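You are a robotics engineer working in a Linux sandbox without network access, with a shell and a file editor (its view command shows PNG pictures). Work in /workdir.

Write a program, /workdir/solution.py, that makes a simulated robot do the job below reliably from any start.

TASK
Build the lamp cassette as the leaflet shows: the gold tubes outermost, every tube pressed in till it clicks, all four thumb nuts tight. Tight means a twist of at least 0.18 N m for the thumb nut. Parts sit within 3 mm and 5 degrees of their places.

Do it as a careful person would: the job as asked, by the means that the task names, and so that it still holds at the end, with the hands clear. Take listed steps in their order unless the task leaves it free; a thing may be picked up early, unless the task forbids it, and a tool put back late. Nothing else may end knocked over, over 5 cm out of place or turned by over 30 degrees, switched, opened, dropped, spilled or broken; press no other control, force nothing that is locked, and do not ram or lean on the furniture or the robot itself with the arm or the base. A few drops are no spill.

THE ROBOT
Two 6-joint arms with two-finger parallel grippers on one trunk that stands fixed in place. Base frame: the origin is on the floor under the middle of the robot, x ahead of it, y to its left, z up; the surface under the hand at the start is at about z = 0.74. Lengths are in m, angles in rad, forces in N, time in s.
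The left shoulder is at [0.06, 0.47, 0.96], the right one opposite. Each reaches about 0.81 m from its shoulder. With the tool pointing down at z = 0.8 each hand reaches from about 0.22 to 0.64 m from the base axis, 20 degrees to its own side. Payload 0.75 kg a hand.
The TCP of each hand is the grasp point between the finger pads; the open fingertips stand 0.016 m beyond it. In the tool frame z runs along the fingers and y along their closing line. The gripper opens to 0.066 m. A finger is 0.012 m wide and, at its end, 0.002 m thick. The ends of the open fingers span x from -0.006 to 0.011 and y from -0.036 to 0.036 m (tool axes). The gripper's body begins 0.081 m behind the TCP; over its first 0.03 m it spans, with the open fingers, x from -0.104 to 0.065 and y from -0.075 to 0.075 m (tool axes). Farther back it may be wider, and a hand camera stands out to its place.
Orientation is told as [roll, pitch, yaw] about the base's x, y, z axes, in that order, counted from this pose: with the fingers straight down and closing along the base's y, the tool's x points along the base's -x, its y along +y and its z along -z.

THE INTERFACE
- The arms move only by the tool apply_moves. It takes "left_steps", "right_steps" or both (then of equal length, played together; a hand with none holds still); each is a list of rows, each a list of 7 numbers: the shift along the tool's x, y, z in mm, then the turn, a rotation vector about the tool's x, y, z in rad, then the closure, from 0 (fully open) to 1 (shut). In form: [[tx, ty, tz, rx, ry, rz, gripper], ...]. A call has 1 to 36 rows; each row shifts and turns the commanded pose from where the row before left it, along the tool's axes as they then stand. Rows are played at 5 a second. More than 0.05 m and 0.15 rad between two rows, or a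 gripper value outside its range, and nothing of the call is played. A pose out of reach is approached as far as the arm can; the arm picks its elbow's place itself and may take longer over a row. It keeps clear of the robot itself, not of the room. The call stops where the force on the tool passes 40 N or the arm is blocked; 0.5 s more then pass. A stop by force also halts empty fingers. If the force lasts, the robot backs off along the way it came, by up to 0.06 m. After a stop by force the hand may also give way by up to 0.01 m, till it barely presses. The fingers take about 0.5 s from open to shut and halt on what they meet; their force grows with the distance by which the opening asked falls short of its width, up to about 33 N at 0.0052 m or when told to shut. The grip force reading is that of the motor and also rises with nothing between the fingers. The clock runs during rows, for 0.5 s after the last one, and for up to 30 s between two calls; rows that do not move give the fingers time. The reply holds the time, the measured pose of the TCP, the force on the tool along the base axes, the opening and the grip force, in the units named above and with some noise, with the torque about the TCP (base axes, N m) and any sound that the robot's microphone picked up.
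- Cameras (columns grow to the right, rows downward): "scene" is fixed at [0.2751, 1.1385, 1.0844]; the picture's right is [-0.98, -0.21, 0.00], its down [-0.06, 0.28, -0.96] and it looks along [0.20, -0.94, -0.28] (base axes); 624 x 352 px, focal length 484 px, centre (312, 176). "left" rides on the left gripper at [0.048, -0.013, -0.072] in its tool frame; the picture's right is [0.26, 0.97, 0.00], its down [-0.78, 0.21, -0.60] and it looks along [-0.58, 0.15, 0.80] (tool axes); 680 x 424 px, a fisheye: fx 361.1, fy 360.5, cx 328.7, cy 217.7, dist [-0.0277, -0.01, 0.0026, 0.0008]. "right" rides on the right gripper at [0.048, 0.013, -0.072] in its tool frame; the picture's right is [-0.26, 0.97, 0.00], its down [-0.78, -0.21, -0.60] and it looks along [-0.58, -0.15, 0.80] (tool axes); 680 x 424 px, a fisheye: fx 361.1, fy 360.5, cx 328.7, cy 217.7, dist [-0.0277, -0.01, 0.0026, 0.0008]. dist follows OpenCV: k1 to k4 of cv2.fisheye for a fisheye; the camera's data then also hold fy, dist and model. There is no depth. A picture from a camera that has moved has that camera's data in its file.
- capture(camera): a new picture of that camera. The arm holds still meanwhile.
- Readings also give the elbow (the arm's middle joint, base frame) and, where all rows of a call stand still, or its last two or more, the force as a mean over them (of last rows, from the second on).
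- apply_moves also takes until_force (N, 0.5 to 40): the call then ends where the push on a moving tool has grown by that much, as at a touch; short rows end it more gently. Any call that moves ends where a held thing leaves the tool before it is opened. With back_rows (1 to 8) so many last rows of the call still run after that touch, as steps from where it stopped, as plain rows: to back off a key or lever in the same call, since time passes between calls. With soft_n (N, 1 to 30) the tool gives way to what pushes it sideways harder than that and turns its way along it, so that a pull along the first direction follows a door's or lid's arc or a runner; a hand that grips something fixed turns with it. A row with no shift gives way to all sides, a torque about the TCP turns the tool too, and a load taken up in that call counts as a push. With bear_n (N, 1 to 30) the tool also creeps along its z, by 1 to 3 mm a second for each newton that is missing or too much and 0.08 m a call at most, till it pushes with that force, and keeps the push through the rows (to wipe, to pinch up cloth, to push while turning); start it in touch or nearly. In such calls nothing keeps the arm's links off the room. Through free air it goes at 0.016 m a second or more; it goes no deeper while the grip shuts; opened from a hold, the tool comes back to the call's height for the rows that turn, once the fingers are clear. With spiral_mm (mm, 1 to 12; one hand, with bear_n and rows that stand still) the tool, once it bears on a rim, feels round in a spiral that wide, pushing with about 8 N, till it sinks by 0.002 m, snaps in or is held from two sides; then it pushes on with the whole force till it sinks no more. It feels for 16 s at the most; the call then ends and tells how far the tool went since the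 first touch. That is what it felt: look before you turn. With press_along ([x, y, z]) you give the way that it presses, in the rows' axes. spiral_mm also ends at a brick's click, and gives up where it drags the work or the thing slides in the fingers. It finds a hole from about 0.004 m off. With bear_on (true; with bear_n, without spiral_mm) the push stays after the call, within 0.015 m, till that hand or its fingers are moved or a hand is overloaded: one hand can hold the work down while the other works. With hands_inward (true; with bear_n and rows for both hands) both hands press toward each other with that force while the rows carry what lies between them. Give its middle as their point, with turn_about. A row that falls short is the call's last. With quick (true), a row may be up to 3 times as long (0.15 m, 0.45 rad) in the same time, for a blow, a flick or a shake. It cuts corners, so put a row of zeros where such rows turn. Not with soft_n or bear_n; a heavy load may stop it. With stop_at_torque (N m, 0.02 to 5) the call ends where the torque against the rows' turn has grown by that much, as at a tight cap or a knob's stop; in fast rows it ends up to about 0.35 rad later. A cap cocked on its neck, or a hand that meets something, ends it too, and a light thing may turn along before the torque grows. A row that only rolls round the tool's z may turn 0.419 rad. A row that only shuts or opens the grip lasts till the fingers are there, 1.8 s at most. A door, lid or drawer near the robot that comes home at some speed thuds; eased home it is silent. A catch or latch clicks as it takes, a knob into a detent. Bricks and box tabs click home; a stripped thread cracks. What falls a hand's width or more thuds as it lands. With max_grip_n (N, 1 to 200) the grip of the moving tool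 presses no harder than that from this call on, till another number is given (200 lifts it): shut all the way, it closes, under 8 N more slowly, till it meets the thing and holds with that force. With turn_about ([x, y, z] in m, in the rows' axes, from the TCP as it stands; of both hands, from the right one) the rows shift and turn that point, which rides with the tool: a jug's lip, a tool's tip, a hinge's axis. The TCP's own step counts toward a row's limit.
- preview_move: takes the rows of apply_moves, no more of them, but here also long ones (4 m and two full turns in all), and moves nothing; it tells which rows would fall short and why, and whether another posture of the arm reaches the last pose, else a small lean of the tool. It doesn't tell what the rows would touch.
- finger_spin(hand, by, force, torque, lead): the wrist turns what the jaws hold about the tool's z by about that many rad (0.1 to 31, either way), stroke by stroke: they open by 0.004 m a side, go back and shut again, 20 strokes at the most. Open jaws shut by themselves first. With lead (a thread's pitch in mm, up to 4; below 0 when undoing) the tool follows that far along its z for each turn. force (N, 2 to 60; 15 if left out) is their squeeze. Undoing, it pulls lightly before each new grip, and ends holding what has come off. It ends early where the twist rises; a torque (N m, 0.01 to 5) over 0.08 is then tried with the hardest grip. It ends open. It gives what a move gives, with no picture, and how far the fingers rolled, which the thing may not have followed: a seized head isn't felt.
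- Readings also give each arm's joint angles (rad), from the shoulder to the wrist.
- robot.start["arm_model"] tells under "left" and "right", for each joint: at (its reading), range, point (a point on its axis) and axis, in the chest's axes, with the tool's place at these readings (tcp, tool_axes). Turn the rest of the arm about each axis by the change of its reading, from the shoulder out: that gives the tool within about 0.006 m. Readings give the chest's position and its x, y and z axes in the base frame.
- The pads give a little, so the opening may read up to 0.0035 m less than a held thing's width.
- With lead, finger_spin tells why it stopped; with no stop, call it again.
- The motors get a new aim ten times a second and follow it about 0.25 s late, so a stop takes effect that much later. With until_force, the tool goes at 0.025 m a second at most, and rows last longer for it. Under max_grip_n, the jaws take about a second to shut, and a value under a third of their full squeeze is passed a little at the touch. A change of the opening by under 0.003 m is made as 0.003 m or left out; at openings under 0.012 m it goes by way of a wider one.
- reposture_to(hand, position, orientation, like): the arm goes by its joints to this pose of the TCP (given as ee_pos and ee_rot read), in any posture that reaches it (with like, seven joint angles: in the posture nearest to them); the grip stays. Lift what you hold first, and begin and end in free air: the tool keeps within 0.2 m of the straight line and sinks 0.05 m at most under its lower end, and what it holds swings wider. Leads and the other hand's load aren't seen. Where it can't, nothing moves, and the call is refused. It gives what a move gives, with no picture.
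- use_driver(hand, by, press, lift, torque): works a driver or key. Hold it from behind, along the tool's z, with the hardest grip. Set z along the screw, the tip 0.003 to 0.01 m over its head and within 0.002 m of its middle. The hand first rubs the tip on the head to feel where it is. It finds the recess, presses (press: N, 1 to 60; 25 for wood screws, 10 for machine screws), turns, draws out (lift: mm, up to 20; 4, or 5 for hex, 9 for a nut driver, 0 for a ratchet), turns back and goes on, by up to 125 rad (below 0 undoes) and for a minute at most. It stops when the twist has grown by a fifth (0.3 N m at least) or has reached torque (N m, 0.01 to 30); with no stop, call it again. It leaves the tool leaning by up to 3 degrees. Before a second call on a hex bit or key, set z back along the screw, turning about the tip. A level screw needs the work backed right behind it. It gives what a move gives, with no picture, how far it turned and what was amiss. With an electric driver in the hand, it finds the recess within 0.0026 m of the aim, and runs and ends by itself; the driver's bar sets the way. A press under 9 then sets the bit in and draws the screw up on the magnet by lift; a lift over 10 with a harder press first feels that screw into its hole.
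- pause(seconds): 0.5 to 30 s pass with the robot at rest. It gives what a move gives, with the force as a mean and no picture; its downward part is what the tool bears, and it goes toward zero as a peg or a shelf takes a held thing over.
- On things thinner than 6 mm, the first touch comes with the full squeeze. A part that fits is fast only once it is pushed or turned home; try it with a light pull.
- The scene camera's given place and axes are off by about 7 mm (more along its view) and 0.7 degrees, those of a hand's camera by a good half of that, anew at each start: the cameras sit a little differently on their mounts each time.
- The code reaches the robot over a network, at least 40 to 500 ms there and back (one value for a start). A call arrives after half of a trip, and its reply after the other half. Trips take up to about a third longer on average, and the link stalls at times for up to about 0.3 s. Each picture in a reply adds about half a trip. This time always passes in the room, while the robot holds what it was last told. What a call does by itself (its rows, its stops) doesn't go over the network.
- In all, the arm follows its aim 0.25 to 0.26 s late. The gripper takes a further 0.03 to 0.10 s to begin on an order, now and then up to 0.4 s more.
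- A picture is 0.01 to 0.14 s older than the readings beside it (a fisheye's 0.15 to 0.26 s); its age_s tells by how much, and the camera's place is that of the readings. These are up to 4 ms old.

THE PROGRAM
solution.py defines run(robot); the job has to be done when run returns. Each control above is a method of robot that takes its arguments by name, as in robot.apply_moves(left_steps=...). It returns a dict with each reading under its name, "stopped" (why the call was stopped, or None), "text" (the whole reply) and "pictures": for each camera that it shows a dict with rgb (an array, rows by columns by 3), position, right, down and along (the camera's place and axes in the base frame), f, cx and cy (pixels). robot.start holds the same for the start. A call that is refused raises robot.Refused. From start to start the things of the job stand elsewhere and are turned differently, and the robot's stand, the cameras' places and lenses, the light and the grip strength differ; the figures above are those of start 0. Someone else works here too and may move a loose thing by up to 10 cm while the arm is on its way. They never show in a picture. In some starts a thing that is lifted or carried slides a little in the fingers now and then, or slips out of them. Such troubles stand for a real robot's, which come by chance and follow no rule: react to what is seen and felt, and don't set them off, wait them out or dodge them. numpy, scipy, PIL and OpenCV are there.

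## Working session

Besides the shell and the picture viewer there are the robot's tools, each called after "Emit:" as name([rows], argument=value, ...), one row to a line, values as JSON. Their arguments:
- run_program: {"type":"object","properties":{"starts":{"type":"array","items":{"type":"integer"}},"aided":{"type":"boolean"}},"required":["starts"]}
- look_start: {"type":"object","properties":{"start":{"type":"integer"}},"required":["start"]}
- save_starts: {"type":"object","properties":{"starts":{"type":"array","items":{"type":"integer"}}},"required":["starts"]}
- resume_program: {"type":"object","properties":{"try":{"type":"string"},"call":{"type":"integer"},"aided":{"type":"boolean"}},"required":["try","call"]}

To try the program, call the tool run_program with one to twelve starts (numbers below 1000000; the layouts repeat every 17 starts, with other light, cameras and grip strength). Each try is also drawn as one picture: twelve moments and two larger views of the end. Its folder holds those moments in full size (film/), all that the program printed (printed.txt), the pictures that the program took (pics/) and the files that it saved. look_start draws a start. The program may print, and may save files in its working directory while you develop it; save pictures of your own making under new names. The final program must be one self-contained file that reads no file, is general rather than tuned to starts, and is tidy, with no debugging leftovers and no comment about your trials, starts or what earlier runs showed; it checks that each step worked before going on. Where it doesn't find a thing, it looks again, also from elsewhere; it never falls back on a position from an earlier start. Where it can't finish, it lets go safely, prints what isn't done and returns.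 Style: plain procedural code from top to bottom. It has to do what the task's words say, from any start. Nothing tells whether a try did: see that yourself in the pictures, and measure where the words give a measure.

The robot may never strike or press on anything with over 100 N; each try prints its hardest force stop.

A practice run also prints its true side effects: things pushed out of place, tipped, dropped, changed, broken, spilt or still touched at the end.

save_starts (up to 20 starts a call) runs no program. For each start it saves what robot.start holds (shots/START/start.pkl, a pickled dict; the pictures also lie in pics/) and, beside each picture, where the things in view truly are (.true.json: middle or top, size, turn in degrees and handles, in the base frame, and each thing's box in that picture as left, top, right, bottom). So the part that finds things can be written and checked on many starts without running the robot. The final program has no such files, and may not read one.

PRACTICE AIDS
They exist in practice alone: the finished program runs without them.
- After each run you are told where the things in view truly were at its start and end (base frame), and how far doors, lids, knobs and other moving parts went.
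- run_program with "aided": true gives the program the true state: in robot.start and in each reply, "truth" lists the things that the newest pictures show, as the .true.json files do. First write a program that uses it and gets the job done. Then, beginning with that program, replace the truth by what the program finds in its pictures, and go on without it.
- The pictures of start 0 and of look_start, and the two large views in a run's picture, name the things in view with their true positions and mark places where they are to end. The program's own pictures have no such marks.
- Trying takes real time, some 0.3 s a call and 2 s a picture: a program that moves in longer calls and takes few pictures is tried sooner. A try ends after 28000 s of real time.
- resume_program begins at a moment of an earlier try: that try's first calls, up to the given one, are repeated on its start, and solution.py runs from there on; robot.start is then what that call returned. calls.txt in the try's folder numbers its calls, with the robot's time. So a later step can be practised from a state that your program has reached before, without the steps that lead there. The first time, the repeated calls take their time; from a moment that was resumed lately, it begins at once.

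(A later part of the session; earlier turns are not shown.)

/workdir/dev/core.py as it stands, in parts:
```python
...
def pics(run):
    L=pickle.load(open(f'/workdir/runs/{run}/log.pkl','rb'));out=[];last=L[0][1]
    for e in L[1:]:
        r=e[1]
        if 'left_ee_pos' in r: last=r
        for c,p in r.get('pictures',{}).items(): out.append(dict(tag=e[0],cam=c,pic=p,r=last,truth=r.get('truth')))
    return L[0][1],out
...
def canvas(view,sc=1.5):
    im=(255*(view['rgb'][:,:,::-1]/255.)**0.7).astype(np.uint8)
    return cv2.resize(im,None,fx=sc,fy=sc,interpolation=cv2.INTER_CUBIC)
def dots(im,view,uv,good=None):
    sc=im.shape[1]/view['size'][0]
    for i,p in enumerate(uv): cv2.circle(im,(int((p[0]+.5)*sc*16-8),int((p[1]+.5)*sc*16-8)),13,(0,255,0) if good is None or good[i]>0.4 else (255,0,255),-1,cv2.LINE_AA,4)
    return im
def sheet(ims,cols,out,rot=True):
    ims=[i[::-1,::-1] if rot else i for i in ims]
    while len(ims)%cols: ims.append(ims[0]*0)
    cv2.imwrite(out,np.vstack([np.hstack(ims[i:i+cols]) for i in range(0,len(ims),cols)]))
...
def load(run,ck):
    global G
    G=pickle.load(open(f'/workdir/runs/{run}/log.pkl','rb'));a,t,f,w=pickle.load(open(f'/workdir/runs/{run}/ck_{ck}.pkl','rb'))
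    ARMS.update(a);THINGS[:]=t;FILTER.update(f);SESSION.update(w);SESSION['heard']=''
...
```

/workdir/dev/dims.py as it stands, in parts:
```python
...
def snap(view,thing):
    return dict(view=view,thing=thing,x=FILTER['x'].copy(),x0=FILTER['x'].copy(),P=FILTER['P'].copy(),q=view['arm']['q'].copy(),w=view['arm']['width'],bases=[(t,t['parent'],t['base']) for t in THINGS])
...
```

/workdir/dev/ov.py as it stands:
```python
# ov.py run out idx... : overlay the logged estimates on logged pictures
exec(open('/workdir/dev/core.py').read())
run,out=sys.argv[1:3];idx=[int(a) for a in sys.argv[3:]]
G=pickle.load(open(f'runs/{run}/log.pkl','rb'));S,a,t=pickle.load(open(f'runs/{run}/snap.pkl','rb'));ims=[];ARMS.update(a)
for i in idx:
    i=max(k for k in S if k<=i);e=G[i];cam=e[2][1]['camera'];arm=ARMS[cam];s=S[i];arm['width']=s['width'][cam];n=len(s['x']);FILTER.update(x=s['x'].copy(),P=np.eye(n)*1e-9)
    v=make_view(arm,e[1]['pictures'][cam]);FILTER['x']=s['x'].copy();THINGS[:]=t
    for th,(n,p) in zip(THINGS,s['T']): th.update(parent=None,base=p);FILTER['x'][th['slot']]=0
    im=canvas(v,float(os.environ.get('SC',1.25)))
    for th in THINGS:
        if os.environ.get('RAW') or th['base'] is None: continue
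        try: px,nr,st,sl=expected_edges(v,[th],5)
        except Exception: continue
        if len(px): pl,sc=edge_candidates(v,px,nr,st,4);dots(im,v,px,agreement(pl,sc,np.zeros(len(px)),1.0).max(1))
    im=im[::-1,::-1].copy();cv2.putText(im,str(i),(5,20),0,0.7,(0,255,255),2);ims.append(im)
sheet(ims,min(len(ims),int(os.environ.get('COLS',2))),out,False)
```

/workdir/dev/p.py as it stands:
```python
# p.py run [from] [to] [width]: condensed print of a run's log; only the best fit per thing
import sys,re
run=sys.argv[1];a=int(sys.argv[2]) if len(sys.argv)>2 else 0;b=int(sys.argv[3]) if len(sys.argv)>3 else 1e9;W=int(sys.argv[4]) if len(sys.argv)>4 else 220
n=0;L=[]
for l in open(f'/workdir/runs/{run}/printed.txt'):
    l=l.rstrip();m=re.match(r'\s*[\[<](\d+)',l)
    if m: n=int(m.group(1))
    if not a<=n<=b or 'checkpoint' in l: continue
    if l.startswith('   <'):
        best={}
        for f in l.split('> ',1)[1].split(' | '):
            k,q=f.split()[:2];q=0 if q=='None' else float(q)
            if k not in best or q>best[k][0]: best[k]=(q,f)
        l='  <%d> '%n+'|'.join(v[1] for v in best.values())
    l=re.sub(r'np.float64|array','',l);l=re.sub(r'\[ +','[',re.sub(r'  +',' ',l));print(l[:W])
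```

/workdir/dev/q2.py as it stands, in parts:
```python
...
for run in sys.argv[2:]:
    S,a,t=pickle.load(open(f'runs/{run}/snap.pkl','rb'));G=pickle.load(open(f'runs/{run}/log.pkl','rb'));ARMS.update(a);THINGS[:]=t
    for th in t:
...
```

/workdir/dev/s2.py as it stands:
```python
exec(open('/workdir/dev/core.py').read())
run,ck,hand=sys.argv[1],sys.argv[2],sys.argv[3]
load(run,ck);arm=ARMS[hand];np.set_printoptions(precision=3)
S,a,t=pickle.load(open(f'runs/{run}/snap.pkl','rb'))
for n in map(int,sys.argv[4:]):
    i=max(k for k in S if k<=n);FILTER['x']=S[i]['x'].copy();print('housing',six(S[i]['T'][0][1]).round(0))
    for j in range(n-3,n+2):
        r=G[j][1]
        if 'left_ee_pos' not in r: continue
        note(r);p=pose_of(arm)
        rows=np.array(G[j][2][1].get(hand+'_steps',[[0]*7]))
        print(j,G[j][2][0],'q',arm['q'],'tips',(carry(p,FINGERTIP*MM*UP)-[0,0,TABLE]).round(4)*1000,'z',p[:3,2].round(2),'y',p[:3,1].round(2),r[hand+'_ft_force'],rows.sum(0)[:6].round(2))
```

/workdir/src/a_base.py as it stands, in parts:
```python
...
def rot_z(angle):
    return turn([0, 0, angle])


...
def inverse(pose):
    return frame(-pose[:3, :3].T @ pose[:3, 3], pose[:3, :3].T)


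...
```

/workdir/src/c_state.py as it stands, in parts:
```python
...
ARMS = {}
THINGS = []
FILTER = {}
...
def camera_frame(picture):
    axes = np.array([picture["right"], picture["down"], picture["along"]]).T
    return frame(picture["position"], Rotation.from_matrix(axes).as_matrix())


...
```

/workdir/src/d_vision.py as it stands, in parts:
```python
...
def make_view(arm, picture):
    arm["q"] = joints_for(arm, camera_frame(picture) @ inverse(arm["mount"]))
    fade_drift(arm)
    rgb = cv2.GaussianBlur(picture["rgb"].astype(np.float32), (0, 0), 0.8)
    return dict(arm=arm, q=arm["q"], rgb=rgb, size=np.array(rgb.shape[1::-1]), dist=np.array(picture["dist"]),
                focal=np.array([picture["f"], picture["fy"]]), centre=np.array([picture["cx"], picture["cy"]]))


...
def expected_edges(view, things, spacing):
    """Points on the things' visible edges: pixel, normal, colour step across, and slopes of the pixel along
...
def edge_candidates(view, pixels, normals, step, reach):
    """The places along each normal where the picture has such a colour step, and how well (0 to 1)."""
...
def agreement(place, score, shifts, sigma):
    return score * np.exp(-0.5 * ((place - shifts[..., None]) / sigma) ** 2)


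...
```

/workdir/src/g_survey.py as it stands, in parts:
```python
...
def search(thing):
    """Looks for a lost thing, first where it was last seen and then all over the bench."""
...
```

View /workdir/v/a.png

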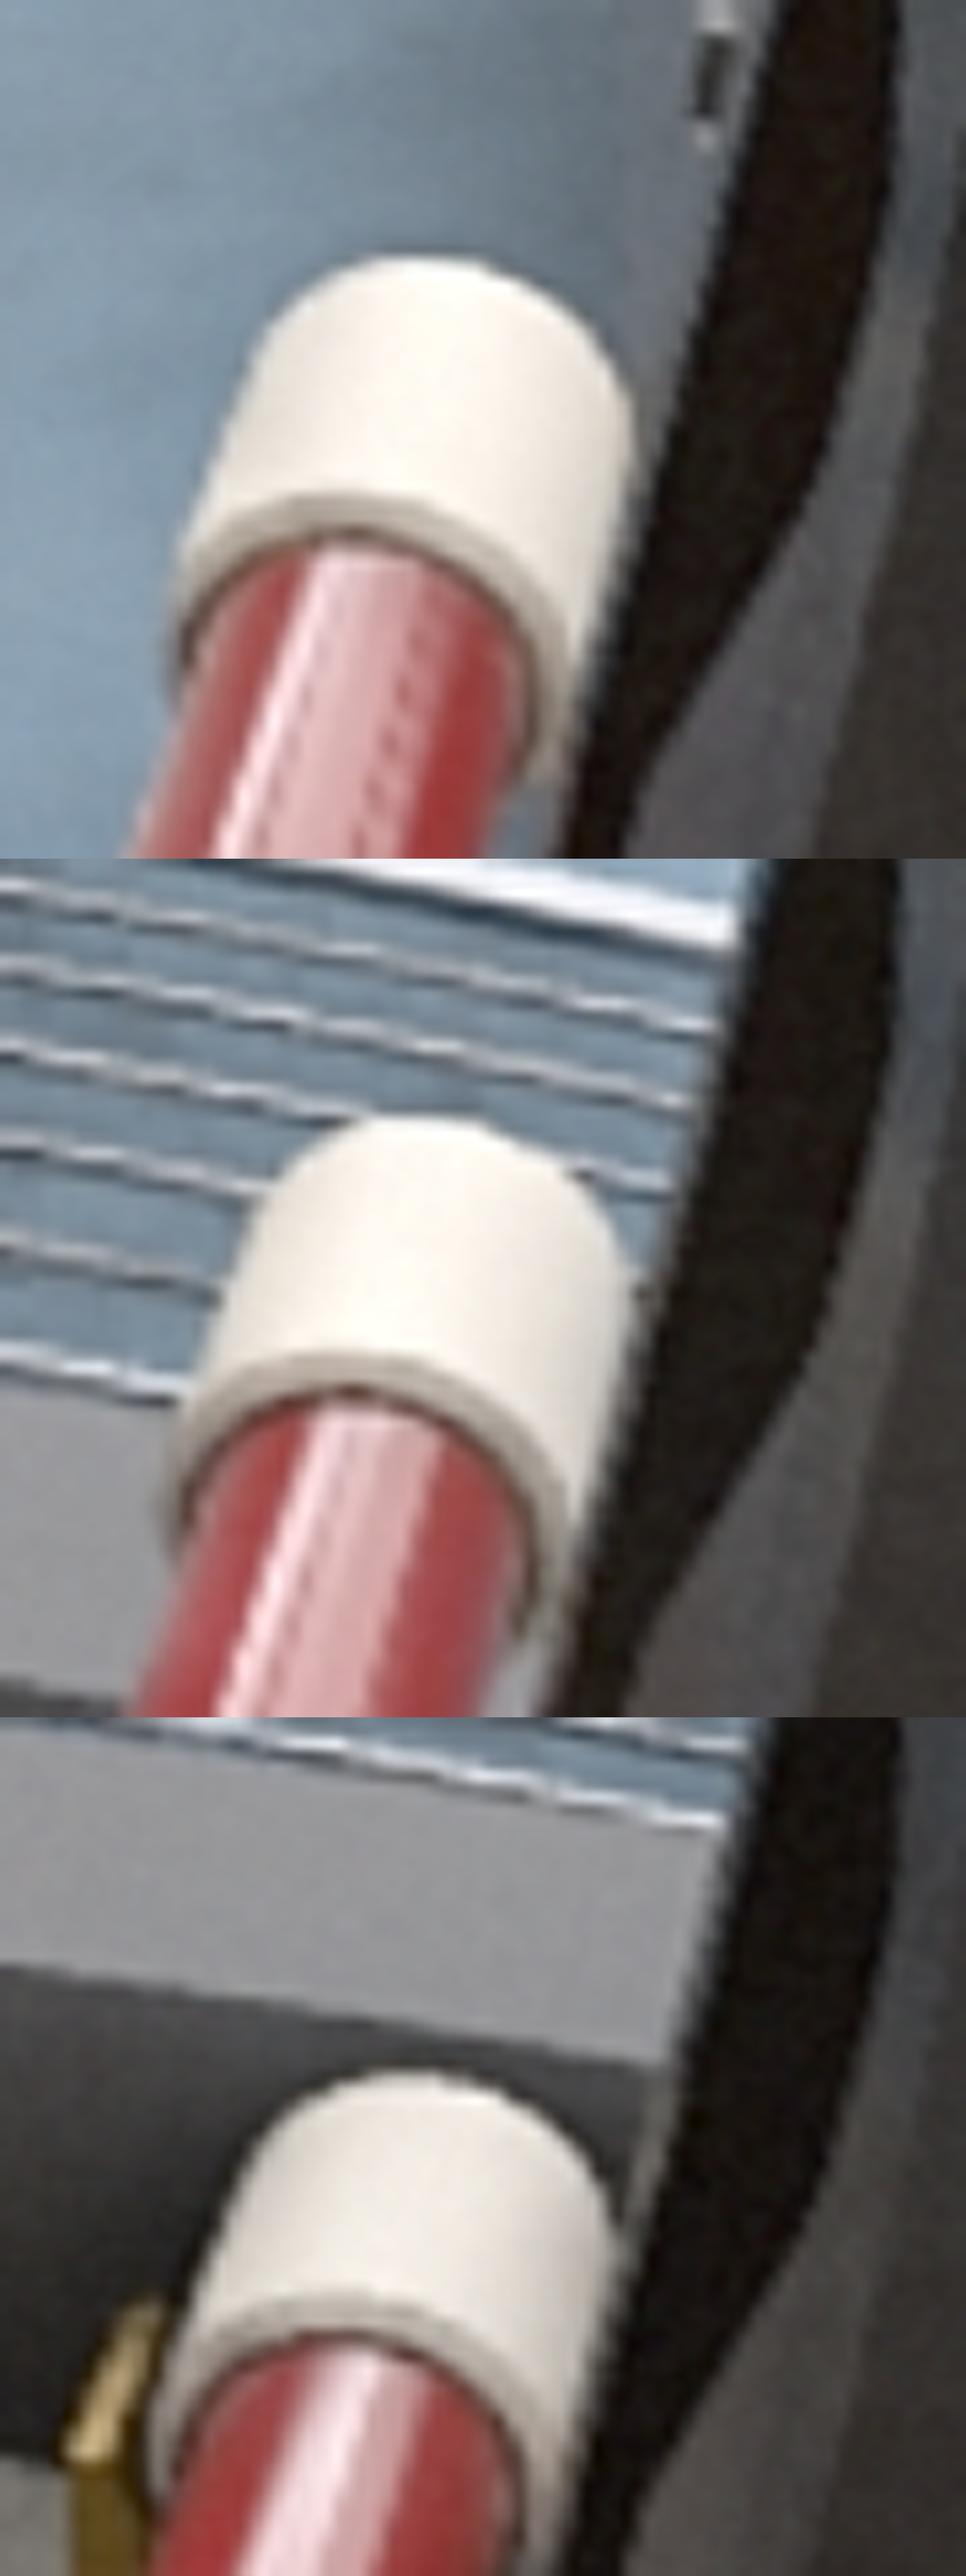

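```bash
cd /workdir && python3 dev/p.py 043_start108 371 477 170 | cut -c1-175; python3 dev/p.py 043_start117 400 474 170 | cut -c1-175; python3 dev/b1.py $(cd runs; ls -d 043*)
```

```text
 <371> housing0 0.86 [0.2 -0.4 0. ]|gold15 0.99 [-1.4 -0.2 0.5]
[371 t=493] place gold15 True (([-1.36, 0.14, -0.01, 0. , -0. ]), ([0.279, 0.057, 0.768], -96.0, 12))
[371 t=493] ===== install ['guard', 'housing0']
[371 t=493] plan_part cost 2.1 right guard2 lean 15 width 11 shift None
 <376> finger 0.98 [0. 0. 0.]|guard2 0.97 [2.1 -0.4 3.7]
 <380> finger 1.00 [0. -0. 0.]|guard2 0.96 [0. -0.2 -0.1]
 <386> guard2 0.89 [-0.5 0.2 -0.7]
[386 t=518] take guard2 True width 11.3 in hand [-0.44 0.17 -0.94 0.01 0.02 0.12]
 <390> guard2 0.80 [0.4 0. 0. ]|housing0 0.80 [3.3 1.1 1.1]
[390 t=528] inspect_seat True err [-1.81 -0.05 48.52 -0.45 0.7 -0.28]
 <394> guard2 0.82 [0.1 0. -0. ]|housing0 0.86 [-0.4 -0. 0. ]
[394 t=532] inspect_seat True err [-1.85 -1.16 33.75 0.19 0.17 0.02]
 <398> guard2 0.88 [0.1 -0.2 -0. ]|housing0 0.82 [2.1 0.3 -0.6]
[398 t=536] inspect_seat True err [0.7 -0.33 13.02 -0.01 0.42 0.01]
 <400> guard2 0.87 [0. -0.3 -0. ]|housing0 0.83 [1. -0.1 -0. ]
[400 t=537] inspect_seat True err [1.47 -0.16 12.33 0.04 0.5 0.03]
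[406 t=544] sink from err [-0.46 -0.42 8.46 -0.11 -0.33 0.12] dz [-1.7 -2. -2.6 -3.6] dxy [0.4 0.3 0.4] to err [0.45 -0.22 4.83 -0.33 -0.45 0.05]
[412 t=550] sink from err [-0.08 0.08 8.37 -0.24 0.02 0.15] dz [-2.1 -2.9 -3.6 -3.7] dxy [0.4 0.5 0.4] to err [0.3 0.17 4.63 -0.34 -0.22 0.05]
[419 t=557] sink from err [0.72 -0.39 9.08 0.1 -0.08 -0.1 ] dz [-4.3 -4.4 -4.4 -4.5 -4.5] dxy [1.5 1.4 1.4] to err [1.53 -0.03 4.55 0.04 -0.2 -0.18]
[425 t=563] sink from err [0.23 1.31 8.2 0.19 0.21 -0.18] dz [-1.9 -3. -3.4 -3.5] dxy [0.2 0.3 0.5] to err [1.38 0.85 4.66 0.04 -0.08 -0.24]
[432 t=569] sink from err [-0.9 -0.79 9.09 0.03 0.09 -0.17] dz [-0.9 -3.2 -4.5 -4.5 -4.5] dxy [0.8 1.3 0.9] to err [0.53 -0.07 4.63 -0.22 -0.44 -0.15]
[438 t=575] sink from err [1.27 -0.03 8.86 -0.13 -0.09 -0.11] dz [-1.9 -3.4 -3.7 -4.3] dxy [0.3 0.5 0.3] to err [1.81 -0.08 4.52 -0.35 -0.21 -0.18]
[444 t=581] sink from err [-1.12 0.94 8.68 -0.07 -0.03 0.02] dz [-2. -3.5 -3.8 -4. ] dxy [0.7 0.8 0.9] to err [-1.14 1.31 4.66 -0.12 -0.09 -0. ]
[444 t=581] place guard2 False (([-1.14, 1.31, 4.66, -0.12, -0.09]), ([0.364, 0.048, 0.803], 84.0, 1))
 <448> guard2 0.86 [0.1 -0. -0.3]|housing0 0.78 [-2.6 -0.3 0.7]
[448 t=585] inspect_seat True err [-3.92 -0.3 52.17 0.08 0.76 -0.05]
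 <452> guard2 0.80 [0. 0. 0.]|housing0 0.84 [-0.4 0.4 -0.1]
[452 t=589] inspect_seat True err [-1.26 -0.55 34.12 -0.47 0.52 0.24]
 <456> guard2 0.87 [0. -0.2 0. ]|housing0 0.83 [2.1 -0.1 -0.2]
[456 t=593] inspect_seat True err [0.66 -0.04 12.35 0.12 0.26 -0.04]
 <458> guard2 0.87 [0. -0.2 -0. ]|housing0 0.81 [0.6 0. -0.3]
[458 t=595] inspect_seat True err [1.3 0.12 11.81 0.18 0.37 -0.04]
[464 t=601] sink from err [0.1 -0.1 8.57 -0.17 -0.11 0.05] dz [-2.1 -2.3 -2.6 -3.8] dxy [0.8 0.6 0.6] to err [0.24 0.06 4.74 -0.27 -0.23 0.01]
[471 t=608] sink from err [0.84 -0.3 9.57 -0.11 -0.16 0.02] dz [-4.4 -4.4 -4.6 -4.6 -6.3] dxy [1.3 1.3 1. ] to err [2.06 0.25 3.24 -0.05 -0.33 -0.09]
 <473> guard2 0.95 [0. 0. -0.]|housing0 0.81 [0.2 0.2 0.1]
[473 t=610] inspect_seat True err [1.53 -0.63 2.6 -0.12 -0.09 -0.14]
 <477> housing0 0.85 [-2.8 -0.4 -0.1]|guard2 0.95 [0.5 -0.9 -1.7]
[477 t=614] place guard2 True (([0.12, 0.45, -0.18, -0. , 0. ]), ([0.365, 0.048, 0.793], 84.0, 0))
[477 t=614] ===== install ['cover', 'studs4']
[477 t=614] plan_part cost 0.2 left cover3 lean -0 width 52 shift None
 <401> housing0 0.91 [-6.2 9. -5.3]|cradle1 0.71 [7. 2.6 -0.8]|nut7 0.84 [-1.4 3. -0.7]
[401 t=565] shove [-0. -0.12 -0. ] -> (([355.16, 32.91]), (-1.1072282948046799)) true ([0.356, 0.031, 0.771], 180.0, 0)
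 <406> guard2 0.69 [-0.2 0.2 -0. ]|housing0 0.88 [1.3 5.4 0.7]
[406 t=578] inspect_seat True err [2.14 0.05 50.99 -0.7 -0.58 -0.3 ]
 <410> guard2 0.72 [-0.1 0.1 -0. ]|housing0 0.87 [-0.1 0. 0.3]
[410 t=583] inspect_seat True err [-1.04 -1.22 34.78 -0.1 -0.56 0.27]
 <414> guard2 0.82 [0.2 0. -0.1]|housing0 0.73 [0.1 0. -0.3]
[414 t=587] inspect_seat True err [-1.45 -1.25 13.25 -0.2 0.11 -0.06]
 <418> guard2 0.79 [0.1 0. -0. ]|housing0 0.74 [0.5 0.2 0.3]
[418 t=592] inspect_seat True err [-0.34 -0.17 14.67 0.03 -0.39 0. ]
[425 t=600] sink from err [0.37 0.22 8.23 0.03 0.08 0.01] dz [-1.9 -3.4 -4.8 -6. -6.2] dxy [0.4 0.6 0.6] to err [0.45 0.6 1.98 0.23 -0.12 -0.03]
 <427> guard2 0.79 [-0.2 0. -0. ]|housing0 0.80 [-0.2 0.1 -0. ]
[427 t=601] inspect_seat True err [0.32 0.22 2.38 -0.14 -0.24 -0.14]
 <431> housing0 0.74 [0.5 -0. -0.3]|guard2 0.82 [-1. -0.3 -1.7]
[431 t=606] place guard2 False (([0.33, 0.64, 1.78, -0.41, 2.57]), ([0.356, 0.031, 0.793], 180.0, 0))
[431 t=606] plan_part cost 1.9 left guard2 lean -5 width 11 shift None
 <436> finger 0.86 [0. -0. 0.]|housing0 0.92 [3.2 0.1 0.9]|guard2 0.96 [-0. 0.2 0.1]
 <440> finger 0.90 [-0. 0. 0.]|housing0 0.87 [0.8 0.9 -0.3]|guard2 0.96 [-0. -0.1 0.1]
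 <446> guard2 0.78 [0.3 -0.1 -0.4]
[446 t=631] take guard2 True width 11.5 in hand [-0.06 -0.12 -0.26 0.03 -0.2 0.12]
 <450> guard2 0.78 [-0. -0. -0.]|housing0 0.91 [-0.4 0. 1.3]
[450 t=635] inspect_seat True err [-0.88 0.56 50.39 0.7 0.34 0.31]
 <454> guard2 0.81 [0. -0. 0.]|housing0 0.89 [0.1 -0.2 -0.7]
[454 t=640] inspect_seat True err [-0.91 1.19 32.13 0.65 0.28 -0.15]
 <458> guard2 0.87 [-0. 0.1 -0. ]|housing0 0.87 [-0. 0.1 0.1]
[458 t=644] inspect_seat True err [-0.02 0.1 13.69 0.35 -0.05 -0.01]
 <460> guard2 0.87 [-0. 0.1 0. ]|housing0 0.87 [0.1 0.1 -0. ]
[460 t=646] inspect_seat True err [-0.15 0.51 12.95 0.44 0.02 0.04]
[468 t=655] sink from err [-0.03 -0.17 9.21 -0.17 0.04 -0.16] dz [-1.8 -3.6 -4.6 -6.6 -7.2 -7.2] dxy [0.4 0.3 0.7] to err [0.23 -0.36 2.02 -0.24 0.05 -0.11]
 <470> guard2 0.93 [-0.1 0. -0. ]|housing0 0.90 [-0.2 -0.2 -0.1]
[470 t=656] inspect_seat True err [-0.19 -0.23 2.24 -0.13 -0.33 0.11]
 <474> housing0 0.89 [-0.5 -0.6 -1.7]|guard2 0.97 [0.1 -0. -0.4]
[474 t=662] place guard2 True (([-0.04, -0.05, 0.29, 0. , 0. ]), ([0.356, 0.03, 0.793], 180.0, 0))
[474 t=662] ===== install ['cover', 'studs4']
[474 t=662] plan_part cost 2.7 left cover3 lean -15 width 52 shift None
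043_start102 gu2 [ 0.2 -0.1  0.6] | co3 [0.1 2.  1.1] | co5 [-1.1  1.2  0.6]
043_start104 gu2 [0.8 0.2 0.4] | co3 [0.7 1.8 0.3] | co5 [-1.9  0.3 -0.4]
043_start107 gu2 [-0.3  0.2  0.5] | co3 [1.5 0.6 0.9] | co5 [-0.2 -0.5 -0.3]
043_start108 gu2 [2.3 0.4 0.7] | co3 [ 0.7  1.2 -1.6] | co5 [-0.5  0.7  0.3]
043_start109 gu2 [-0.5 -0.3  0.7] | co3 [ 0.5 -0.2 -0.9] | co5 [-0.7 -1.2 -0.7]
043_start110 gu2 [-0.7  0.1  0.5] | co3 [ 0.7  1.5 -0.4] | co5 [ 1.1 -0.7  0.5]
043_start111 gu2 [-0.1  0.4  0.5] | co3 [-0.7  1.1  1.7] | co5 [-0.4 -1.6  0.2]
043_start115 gu2 [3.5 0.7 0.3] | co3 [ 0.2  0.5 -1.1] | co5 [-1.   0.4 -0. ]
043_start116 gu2 [-0.8 -0.5  0.3] | co3 [-0.   1.4  0.6] | co5 [-0.6  1.   0.3]
043_start117 gu2 [-0.   0.4  0.7] | co3 [0.  1.4 0.9]
043_start118 gu2 [0.1 0.1 0.6] | co5 [-0.3 -0.6 -0.2] | co3 [0.9 1.  0.6]
```

```bash
cd /workdir && python3 dev/p.py 043_start110 660 685 220; python3 dev/s2.py 043_start110 10 left 671 680; python3 dev/p.py 043_start118 392 420 220; python3 dev/s2.py 043_start118 10 left 399 408
```

```text
 <662> guard2 0.84 [0.7 0.1 -0.7]
[662 t=868] take guard2 True width 11.5 in hand [0.87 0.18 -1.2 0.19 -0.51 -0.08]
 <667> housing0 0.81 [1.2 -2.7 -0.2]
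 [671 t=889 apply_moves] stopped in row 10 (left hand): the force on the tool passed its limit at 40 N (the readings are from after the stop); the commanded pose is now the measured one
[671 t=889] stroke left False [0.5, -2.1, -0.7] tips z 22.7 lean 16
 <676> housing0 0.87 [-2. 1.3 0.8]
[680 t=904] stroke left True [-5.4, 19.1, 5.1] tips z 18.5 lean 22
 <684> housing0 0.92 [-6.4 5.9 -3.1]|cradle1 0.66 [0.7 -3. -0.5]|cover3 1.00 [0.6 0.3 -0.1]|cover5 0.96 [-0.2 0.4 -0.7]
[684 t=910] shove [0.07 0. 0. ] -> (([375.67, 17.11]), (-83.14246760023427)) true ([0.381, 0.016, 0.771], -83.0, 0)
housing [365.  84. 739.  -0.  -0. -83.]
668 apply_moves q [-0.556  0.359  2.044 -0.422  0.697  1.256] tips [347.8 223.4  46.1] z [-0.07 -0.22 -0.97] y [ 0.99  0.06 -0.08] [1.8, -1.9, 4.3] [22.74  0.8  26.35  0.    0.04  0.07]
669 reposture_to q [-0.551  0.407  2.057 -0.491  0.628  1.27 ] tips [349.5 220.6  27.5] z [-0.06 -0.25 -0.97] y [ 0.99  0.11 -0.09] [2.7, -1.7, 5.3] [0 0 0 0 0 0]
670 apply_moves q [-0.573  0.42   2.036 -0.479  0.635  1.24 ] tips [348.6 212.1  26.8] z [-0.07 -0.25 -0.97] y [ 0.99  0.11 -0.09] [-9.8, 6.2, 2.9] [-13.63   0.26   1.46   0.     0.     0.01]
671 apply_moves q [-0.604  0.43   2.043 -0.525  0.534  1.273] tips [355.7 195.8  23.5] z [ 0.   -0.28 -0.96] y [ 0.99  0.11 -0.03] [0.5, -2.1, -0.7] [-75.7   -6.54  25.59  -0.21  -0.19   0.07]
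672 apply_moves q [-0.586  0.403  2.069 -0.528  0.533  1.289] tips [355.3 204.6  28.2] z [ 0.01 -0.28 -0.96] y [ 0.99  0.11 -0.02] [9.8, -7.2, -7.0] [  4.22   2.88 -13.88  -0.02  -0.02   0.  ]
housing [367.  69. 739.  -0.  -0. -83.]
677 apply_moves q [-0.584  0.373  2.023 -0.431  0.673  1.249] tips [350.5 210.   46.6] z [-0.05 -0.24 -0.97] y [ 1.    0.04 -0.06] [2.3, -0.4, 5.0] [20.51  4.6  27.88 -0.    0.03  0.07]
678 reposture_to q [-0.58   0.422  2.036 -0.499  0.607  1.25 ] tips [350.9 207.3  27.6] z [-0.05 -0.26 -0.96] y [ 0.99  0.11 -0.08] [2.6, -1.7, 5.7] [0 0 0 0 0 0]
679 apply_moves q [-0.602  0.438  2.011 -0.485  0.612  1.215] tips [350.6 198.4  25.9] z [-0.05 -0.25 -0.97] y [ 0.99  0.11 -0.08] [-9.0, 6.8, 3.5] [-13.56   0.35   1.6    0.     0.     0.01]
680 apply_moves q [-0.715  0.473  2.025 -0.672  0.349  1.333] tips [356.9 144.   19.6] z [ 0.11 -0.36 -0.92] y [0.99 0.12 0.08] [-5.4, 19.1, 5.1] [-62.87  -6.61  20.91  -0.17  -0.16   0.05]
681 apply_moves q [-0.695  0.461  2.062 -0.709  0.342  1.39 ] tips [353.6 156.4  17. ] z [ 0.11 -0.36 -0.93] y [0.99 0.11 0.07] [8.8, -7.0, -8.0] [27.18  5.23 -9.52  0.    0.03 -0.  ]
 <395> housing0 0.88 [2.6 -4.2 4.5]
 [399 t=488 apply_moves] stopped in row 15 (left hand): the force on the tool passed its limit at 40 N (the readings are from after the stop); the commanded pose is now the measured one
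[399 t=488] stroke left False [-5.3, 3.2, -1.2] tips z 17.4 lean 19
 <404> housing0 0.86 [-3.4 2.2 0.7]
[408 t=501] stroke left True [0.7, 19.1, 5.6] tips z 19.5 lean 23
 <413> housing0 0.87 [-2.9 2.4 0.4]
[417 t=513] stroke left True [3.3, 15.7, 6.1] tips z 24.7 lean 20
housing [362.  24. 739.  -0.  -0.   0.]
396 apply_moves q [-0.68   0.495  1.796 -0.357  0.801  1.16 ] tips [358.9 157.   47.1] z [-0.1  -0.21 -0.97] y [ 0.99 -0.04 -0.1 ] [2.9, -2.4, 5.1] [24.03 -1.17 30.71  0.    0.04  0.05]
397 reposture_to q [-0.67   0.539  1.806 -0.409  0.737  1.174] tips [361.8 154.8  28. ] z [-0.1  -0.24 -0.97] y [ 0.99  0.   -0.1 ] [3.6, -2.1, 5.3] [0 0 0 0 0 0]
398 apply_moves q [-0.693  0.556  1.78  -0.397  0.744  1.145] tips [359.8 145.6  25.9] z [-0.1  -0.23 -0.97] y [ 0.99  0.   -0.1 ] [-10.3, 9.7, 3.6] [-13.24  -0.03   0.97  -0.     0.     0.01]
399 apply_moves q [-0.745  0.58   1.791 -0.453  0.545  1.187] tips [370.5 111.7  18.3] z [ 0.03 -0.32 -0.95] y [ 1.   -0.    0.03] [-5.3, 3.2, -1.2] [-84.95  -8.91  28.19  -0.22  -0.21   0.07]
400 apply_moves q [-0.729  0.548  1.826 -0.468  0.53   1.217] tips [372.3 119.5  25.2] z [ 0.04 -0.33 -0.94] y [ 1.   -0.    0.04] [11.4, -10.1, -5.7] [  1.77   4.66 -17.57  -0.02  -0.02   0.  ]
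housing [363.  -9. 739.  -0.  -0.   0.]
405 apply_moves q [-0.732  0.537  1.718 -0.354  0.784  1.103] tips [362.6 125.2  48. ] z [-0.07 -0.23 -0.97] y [ 1.   -0.04 -0.07] [3.2, -2.4, 5.0] [18.97  3.82 27.55 -0.    0.03  0.04]
406 reposture_to q [-0.729  0.582  1.725 -0.402  0.725  1.115] tips [363.3 121.4  28.2] z [-0.08 -0.25 -0.96] y [ 1.   -0.   -0.08] [3.3, -1.9, 4.6] [0 0 0 0 0 0]
407 apply_moves q [-0.745  0.598  1.704 -0.389  0.728  1.089] tips [361.7 114.5  25.5] z [-0.07 -0.25 -0.97] y [ 1.   -0.   -0.08] [-11.4, 9.6, 2.2] [-13.42  -0.22   1.48   0.     0.     0.01]
408 apply_moves q [-0.824  0.626  1.715 -0.472  0.468  1.146] tips [368.6  63.7  20.7] z [ 0.08 -0.38 -0.92] y [ 1.   -0.    0.09] [0.7, 19.1, 5.6] [-63.69  -7.06  19.65  -0.17  -0.17   0.06]
409 apply_moves q [-0.807  0.616  1.755 -0.505  0.458  1.197] tips [366.1  76.1  16. ] z [ 0.07 -0.37 -0.92] y [ 1.   -0.01  0.08] [7.6, -8.3, -8.1] [ 29.48  14.39 -14.1   -0.01   0.03   0.  ]
```

```bash
cd /workdir && cat > dev/att.py <<'EOF'
# att.py runs: number of sink attempts for each placed part, with arm and lean
import sys,re,glob,os
for run in sorted(sum([glob.glob('/workdir/runs/'+a+'*') for a in sys.argv[1:]],[])):
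    f=run+'/trace.txt' if os.path.exists(run+'/trace.txt') else run+'/printed.txt';n=0;o=[];info=''
    for l in open(f):
        m=re.search(r'plan_part cost \S+ (\w)\w+ \w+ lean (-?\d+) width (\d+)',l)
        if m: info='%s%d'%(m.group(1).upper(),int(m.group(2)))
        if 'sink from err' in l: n+=1
        m=re.search(r'\] place (\w\w)\S+ (\w)',l)
        if m: o.append('%s%s:%d%s'%(m.group(1),'' if m.group(1) in('ru','go') else info,n,'' if m.group(2)=='T' else '!'));n=0
    print(run.split('start')[-1],' '.join(o))
EOF
python3 dev/att.py 043; python3 dev/ov.py 043_start108 v/a.png 394 398 473 477
```

```text
102 ru:1 ru:1 ru:1 ru:1 go:1 go:1 guR-20:1 coL-10:1 coR15:1 nuL25:3 nuL-5:1 nuL-5:1 nuL-10:1
104 ru:7! ru:1 ru:1 ru:1 ru:1 go:1 go:1 guR20:1 coL0:1 coR-5:4 nuL-5:1 nuL-10:1 nuL-15:6 nuL-30:4
107 ru:4 ru:1 ru:1 ru:1 go:1 go:1 guR15:1 coL10:1 coR5:1 nuL-5:1 nuL5:1 nuL15:1 nuL-20:1
108 ru:1 ru:1 ru:1 ru:1 go:1 go:1 guR15:7! guR15:2 coL0:1 coR0:2 nuL-5:1 nuL-5:3 nuL-10:3 nuL30:4
109 ru:1 ru:1 ru:1 ru:1 go:1 go:1 guR10:4 coL0:1 coR-10:1 nuL-10:1 nuL-15:3 nuL-20:2 nuL20:2
110 ru:1 ru:0! ru:7! ru:6! ru:7! ru:5! ru:1 ru:1 ru:5 go:1 go:1 guR10:1 coL-5:1 coR-5:1 nuL-5:1 nuL-10:1 nuL20:1 nuL-20:1
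111 ru:1 ru:1 ru:1 ru:1 go:1 go:1 guR5:1 coL-10:1 coR10:1 nuL25:3 nuL-10:1 nuL-10:3 nuL-15:2
115 ru:1 ru:1 ru:1 ru:1 go:1 go:1 guR10:1 coL0:1 coR0:2 nuL-5:1 nuL-10:2 nuL20:5 nuL30:4
116 ru:1 ru:1 ru:1 ru:1 go:1 go:1 guR10:1 coL-10:1 coR20:1 nuL20:3 nuL-5:1 nuL-5:2 nuL-5:3
117 ru:1 ru:1 ru:1 ru:1 go:1 go:1 guR10:1! guL-5:1 coL-15:1
118 ru:1 ru:1 ru:1 ru:1 go:1 go:1 guR10:1 coR-10:1 coL-15:2 nuL20:1 nuL-10:1 nuL-15:4 nuL-15:2
```

View /workdir/v/a.png

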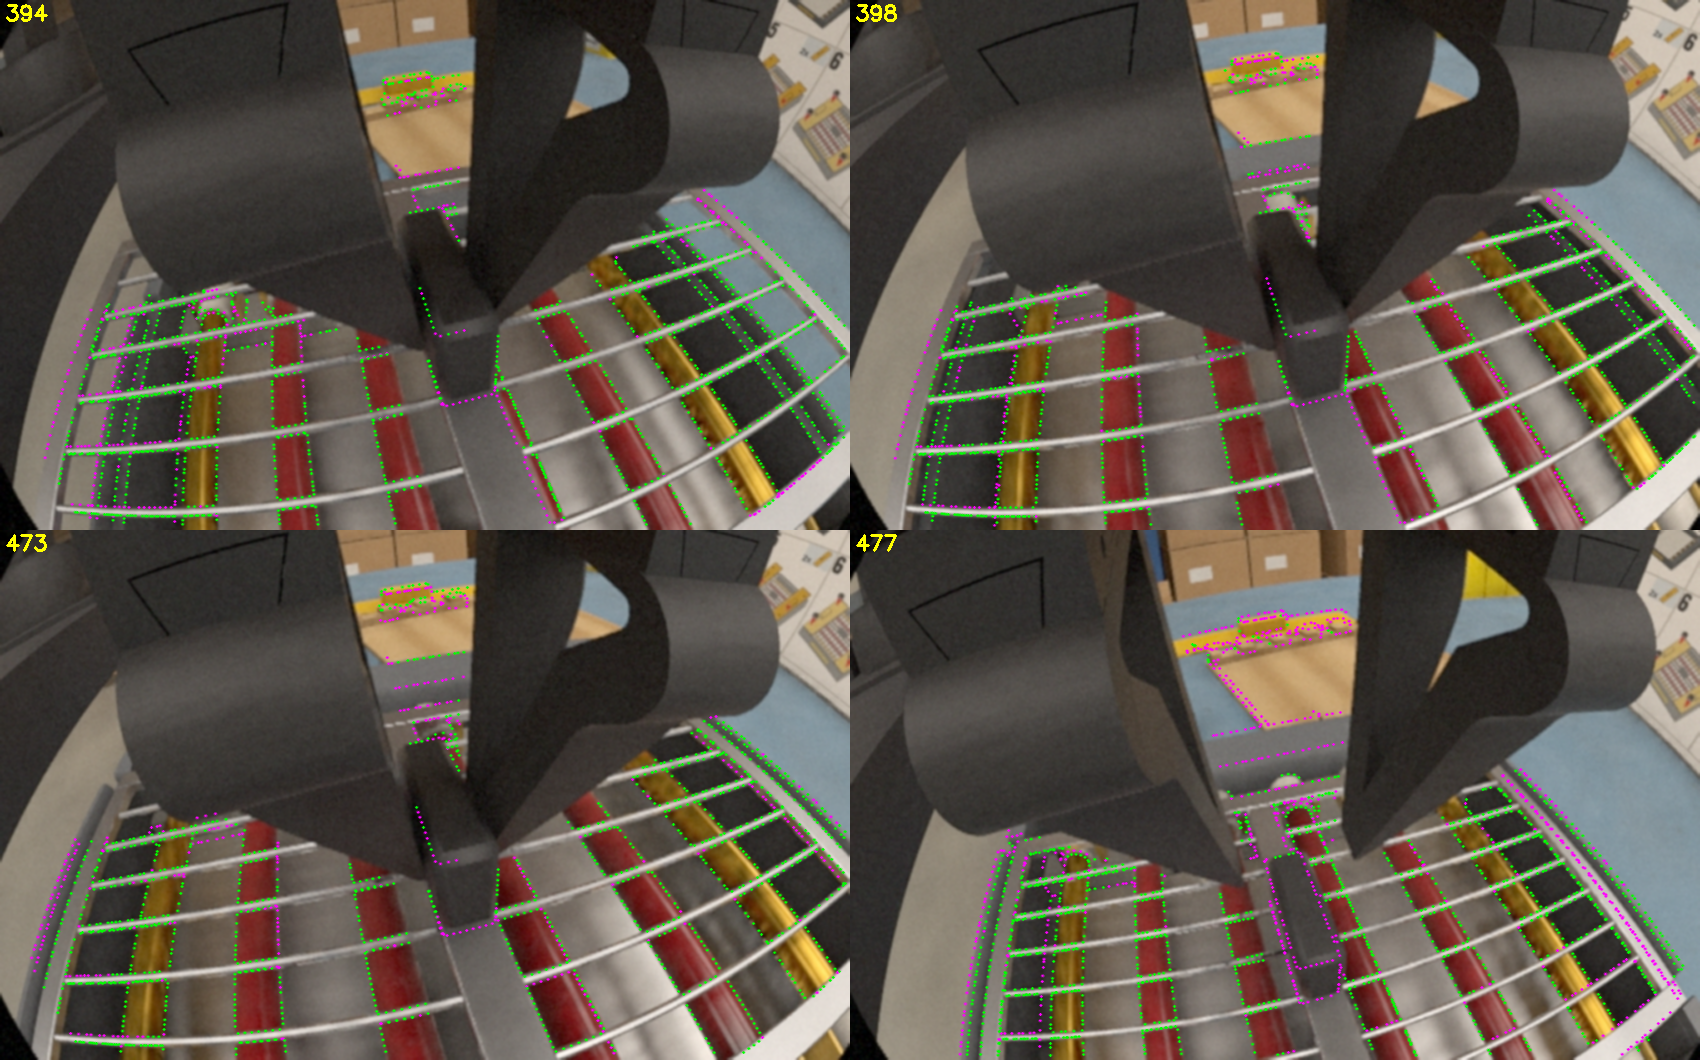

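```bash
cd /workdir && cat > dev/b2.py <<'EOF'
# b2.py runs: estimated offset of a seated part (true: 0) in the frame (ahead, left) of the camera, just before and after the last look
exec(open('/workdir/dev/core.py').read())
import re
np.set_printoptions(precision=1)
out={}
for run in sorted(sum([glob.glob('/workdir/runs/'+a+'*') for a in sys.argv[1:]],[])):
    S,a,t=pickle.load(open(f'{run}/snap.pkl','rb'));G=pickle.load(open(f'{run}/log.pkl','rb'))
    L=open(run+'/trace.txt' if os.path.exists(run+'/trace.txt') else run+'/printed.txt').read().split('\n')
    for i,l in enumerate(L):
        m=re.match(r'\[(\d+) t=\d+\] inspect_seat True err \[(.*)\]',l)
        if not m or 'sink from' not in L[i-2]: continue
        k=int(m.group(1));e=np.array(m.group(2).split(),float);e0=np.array(re.search(r'to err \[(.*)\]',L[i-2]).group(1).split(),float)
        nm=re.match(r'\s*<\d+> ([a-z]+)(\d+)',L[i-1]);name,idx=nm.group(1),int(nm.group(2))
        st=re.search(r'studs(\d+)',L[i-1]);H=S[k]['T'][int(st.group(1)) if st else 0][1]
        cam=G[k][2][1]['camera'];pic=G[k][1]['pictures'][cam];tool=camera_frame(pic)@inverse(a[cam]['mount'])
        y=np.arctan2(-tool[1,0],-tool[0,0]);R=rot_z(-y)@H[:3,:3];lean=np.degrees(np.arcsin(tool[2,0]))*-1
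        out.setdefault((name,cam),[]).append(np.r_[(R@e0[:3])[:2],e0[2],(R@e[:3])[:2],e[2],lean])
for k,v in sorted(out.items()):
    v=np.array(v);print(k,len(v),'mean',v.mean(0),'sd',v.std(0))
    if k[0]=='nut': print(v[np.argsort(v[:,-1])][:,[0,1,3,4,6]].T)
EOF
python3 dev/b2.py 043
```

```text
('cover', 'left') 11 mean [ 0.1  0.  -0.9 -0.1  0.2 -0.5 -3.6] sd [0.6 0.7 1.  0.4 0.8 1.  6.8]
('cover', 'right') 10 mean [ 0.2  0.1 -1.4  0.7 -0.2 -1.2  2.3] sd [ 0.9  0.6  0.8  0.5  0.6  0.7 10.7]
('gold', 'left') 17 mean [ 0.9 -0.1  0.2  0.8 -0.2  0.1  2. ] sd [1.1 0.4 0.8 1.3 0.4 0.7 9.6]
('guard', 'left') 1 mean [  0.2  -0.4   2.   -0.2  -0.2   2.2 -10. ] sd [0. 0. 0. 0. 0. 0. 0.]
('guard', 'right') 11 mean [ 0.2  0.1  2.3  0.8 -0.1  2.2  9.6] sd [ 1.   0.4  0.4  1.1  0.5  0.2 10.3]
('nut', 'left') 40 mean [-0.6  0.2  6.7 -1.   0.2  6.8 -0.3] sd [ 0.7  0.9  0.7  0.7  0.6  0.6 14.6]
[[ -0.3   1.4   0.   -0.4  -0.9  -1.    1.7  -0.1  -0.3  -0.4  -0.4  -0.7  -1.1  -1.3  -0.2  -0.9  -0.8  -0.3  -0.9  -1.   -1.3  -1.   -1.2   0.4  -0.3  -0.7   0.3  -1.3  -0.9  -0.2   0.1  -0.8
   -0.7  -0.4  -0.   -1.5  -1.1  -1.1  -1.6  -1.2]
 [  1.5  -0.2   1.   -0.7   1.1   1.2   1.2   1.   -1.2  -1.6  -0.3   0.6  -1.7  -0.5  -0.8  -0.4   1.9   0.4  -0.9  -0.5   0.8   0.5   0.3   1.4   0.2  -0.2   0.6   0.6   0.3   0.7   0.2   1.9
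   -1.5  -0.   -0.5   2.   -0.1  -0.5   0.3   0.9]
 [ -0.8   0.3  -1.3  -0.1  -1.6  -1.6   0.6  -0.1  -0.8  -0.2  -1.1  -0.7  -0.8  -1.8  -1.2  -1.4  -1.9  -0.6  -0.7  -0.7  -1.9  -1.5  -1.6   0.1  -1.1  -1.6   0.   -1.3  -2.7  -1.3  -0.7  -0.7
   -1.   -1.2   0.   -2.1  -0.6  -0.8  -1.6  -0.1]
 [  0.9  -1.3   0.7  -1.4   0.7   1.    0.6   0.6  -0.7  -0.3  -0.2   0.4   0.2  -0.1  -0.4   0.    1.    0.2  -0.4   0.7   0.5   0.2   0.5   1.1   0.3  -0.    0.4   0.4   0.4  -0.1  -0.4   1.3
   -0.7   0.4   0.1   1.5  -0.8  -0.    0.1   0.9]
 [-27.7 -18.3 -17.8 -17.7 -12.4 -11.7 -11.7 -11.4 -11.3 -10.8  -8.   -7.8  -7.1  -7.   -6.9  -6.8  -6.   -5.7  -5.3  -5.1  -4.4  -4.3  -3.8  -3.8  -3.6  -2.8  -2.8  -2.7  -1.6   5.6  16.3  20.1
   20.4  21.2  21.6  21.7  22.4  28.1  28.4  29.5]]
('ruby', 'left') 36 mean [ 1.1 -0.  -0.6  1.3  0.1 -0.6  3.3] sd [ 1.6  0.5  1.1  1.9  0.4  1.1 12.3]
```

```bash
cd /workdir && python3 dev/p.py 043_start108 625 680 150 | cut -c1-170; cat > dev/oz.py <<'EOF'
# oz.py run idx,x0,y0,w,h ... : zoomed overlay (picture turned upright)
exec(open('/workdir/dev/core.py').read())
run=sys.argv[1];G=pickle.load(open(f'runs/{run}/log.pkl','rb'));S,a,t=pickle.load(open(f'runs/{run}/snap.pkl','rb'));ims=[];ARMS.update(a)
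for spec in sys.argv[2:]:
    i,x0,y0,w,h=map(int,spec.split(','));i=max(k for k in S if k<=i);e=G[i];cam=e[2][1]['camera'];arm=ARMS[cam];s=S[i];arm['width']=s['width'][cam];n=len(s['x']);FILTER.update(x=s['x'].copy(),P=np.eye(n)*1e-9)
    v=make_view(arm,e[1]['pictures'][cam]);FILTER['x']=s['x'].copy();THINGS[:]=t
    for th,(n,p) in zip(THINGS,s['T']): th.update(parent=None,base=p);FILTER['x'][th['slot']]=0
    sc=760//w;im=canvas(dict(v,rgb=e[1]['pictures'][cam]['rgb']),sc)
    for th in THINGS:
        if os.environ.get('RAW') or th['base'] is None: continue
        try: px,nr,st,sl=expected_edges(v,[th],3)
        except Exception: continue
        if len(px): pl,q=edge_candidates(v,px,nr,st,4);dots(im,v,px,agreement(pl,q,np.zeros(len(px)),1.0).max(1))
    im=im[::-1,::-1][y0*sc:(y0+h)*sc,x0*sc:(x0+w)*sc].copy();cv2.putText(im,str(i),(5,20),0,0.7,(0,255,255),2);ims.append(im)
sheet(ims,min(len(ims),2),'v/a.png',False)
EOF
```

```text
 <625> housing0 0.87 [0.5 0.5 -0.1]|nut9 0.98 [0.9 0.6 -0.2]
[625 t=810] place nut9 True (([0.28, -0.04, 6.03, 0. , 0. ]), ([0.455, 0.15, 0.803], -116.0, 0))
[625 t=810] ===== install ['nut', 'studs4']
[625 t=810] plan_part cost 0.1 left nut10 lean -5 width 25 shift None
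 <629> finger 0.77 [-0. -0. 0.]|nut10 0.99 [2.9 -0.1 -2.8]
 <633> finger 0.73 [-0. -0. 0.]|nut10 0.94 [0.1 -0.1 0.6]
 <639> nut10 0.90 [0.5 -0.3 1.8]
[639 t=828] take nut10 True width 24.8 in hand [0.58 -0.32 0.88 0.18 0.76 -0.04]
 <643> nut10 0.95 [-0.9 0.1 2. ]|housing0 0.81 [0.2 -0.5 2.4]|studs4 0.98 [-0. 0.2 0.9]
[643 t=833] inspect_seat True err [-1.27 -0.16 61.89 0.25 -0.35 0. ]
 <647> nut10 0.96 [-0.4 0.1 1. ]|housing0 0.77 [-0.4 -0.6 0.1]|studs4 0.97 [-0.1 0.1 0.4]
[647 t=837] inspect_seat True err [0.17 -1.11 43.41 0.44 -0.05 -0. ]
 <651> nut10 0.98 [-0.2 0.3 0.9]|housing0 0.79 [-0.6 -0.4 0. ]|studs4 0.98 [-0. 0.1 0. ]
[651 t=841] inspect_seat True err [-0.14 -0.51 22.46 0.14 -0.31 0. ]
 <653> nut10 0.98 [-0.2 0.2 0.6]|housing0 0.78 [-0.1 -0.1 -0. ]|studs4 0.97 [-0. 0.1 -0. ]
[653 t=843] inspect_seat True err [0.28 -0.34 21.9 0.29 -0.57 0. ]
[659 t=850] sink from err [0.18 0.09 17.2 0.02 0.04 0. ] dz [-1.7 -2. -2.5 -3.8] dxy [0.5 0.7 0.8] to err [-0.15 -0.9 13.35 -0.1 0.33 0. ]
[665 t=856] sink from err [-0.01 -1.1 16.9 -0.14 0.04 -0. ] dz [-2.4 -2.8 -2.8 -3.7] dxy [0.9 0.9 0.7] to err [-0.03 -0.66 13.16 -0.01 0.25 0. ]
[673 t=863] sink from err [0.68 0.9 16.6 -0.09 0.08 0. ] dz [-2.1 -3.3 -4.2 -7. -9.3 -9.4] dxy [0.1 0.2 0.3] to err [0.81 0.41 7.24 0.27 0.27 -0. ]
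 <675> nut10 0.99 [2.2 -0. -0.6]|housing0 0.74 [-0.1 -0.4 0.3]|studs4 1.00 [-0. 0.1 0. ]
[675 t=864] inspect_seat True err [2.07 1.72 8.15 6.61 -5.88 0.13]
 <679> housing0 0.80 [0.6 0.4 -0.1]|nut10 1.00 [0.2 0.2 0.1]
[679 t=870] place nut10 True (([0.28, -0. , 6.02, 0. , -0. ]), ([0.296, 0.166, 0.803], 20.0, 0))
[679 t=870] ===== install ['nut', 'studs6']
[679 t=870] plan_part cost 0.8 left nut8 lean -10 width 25 shift None
```

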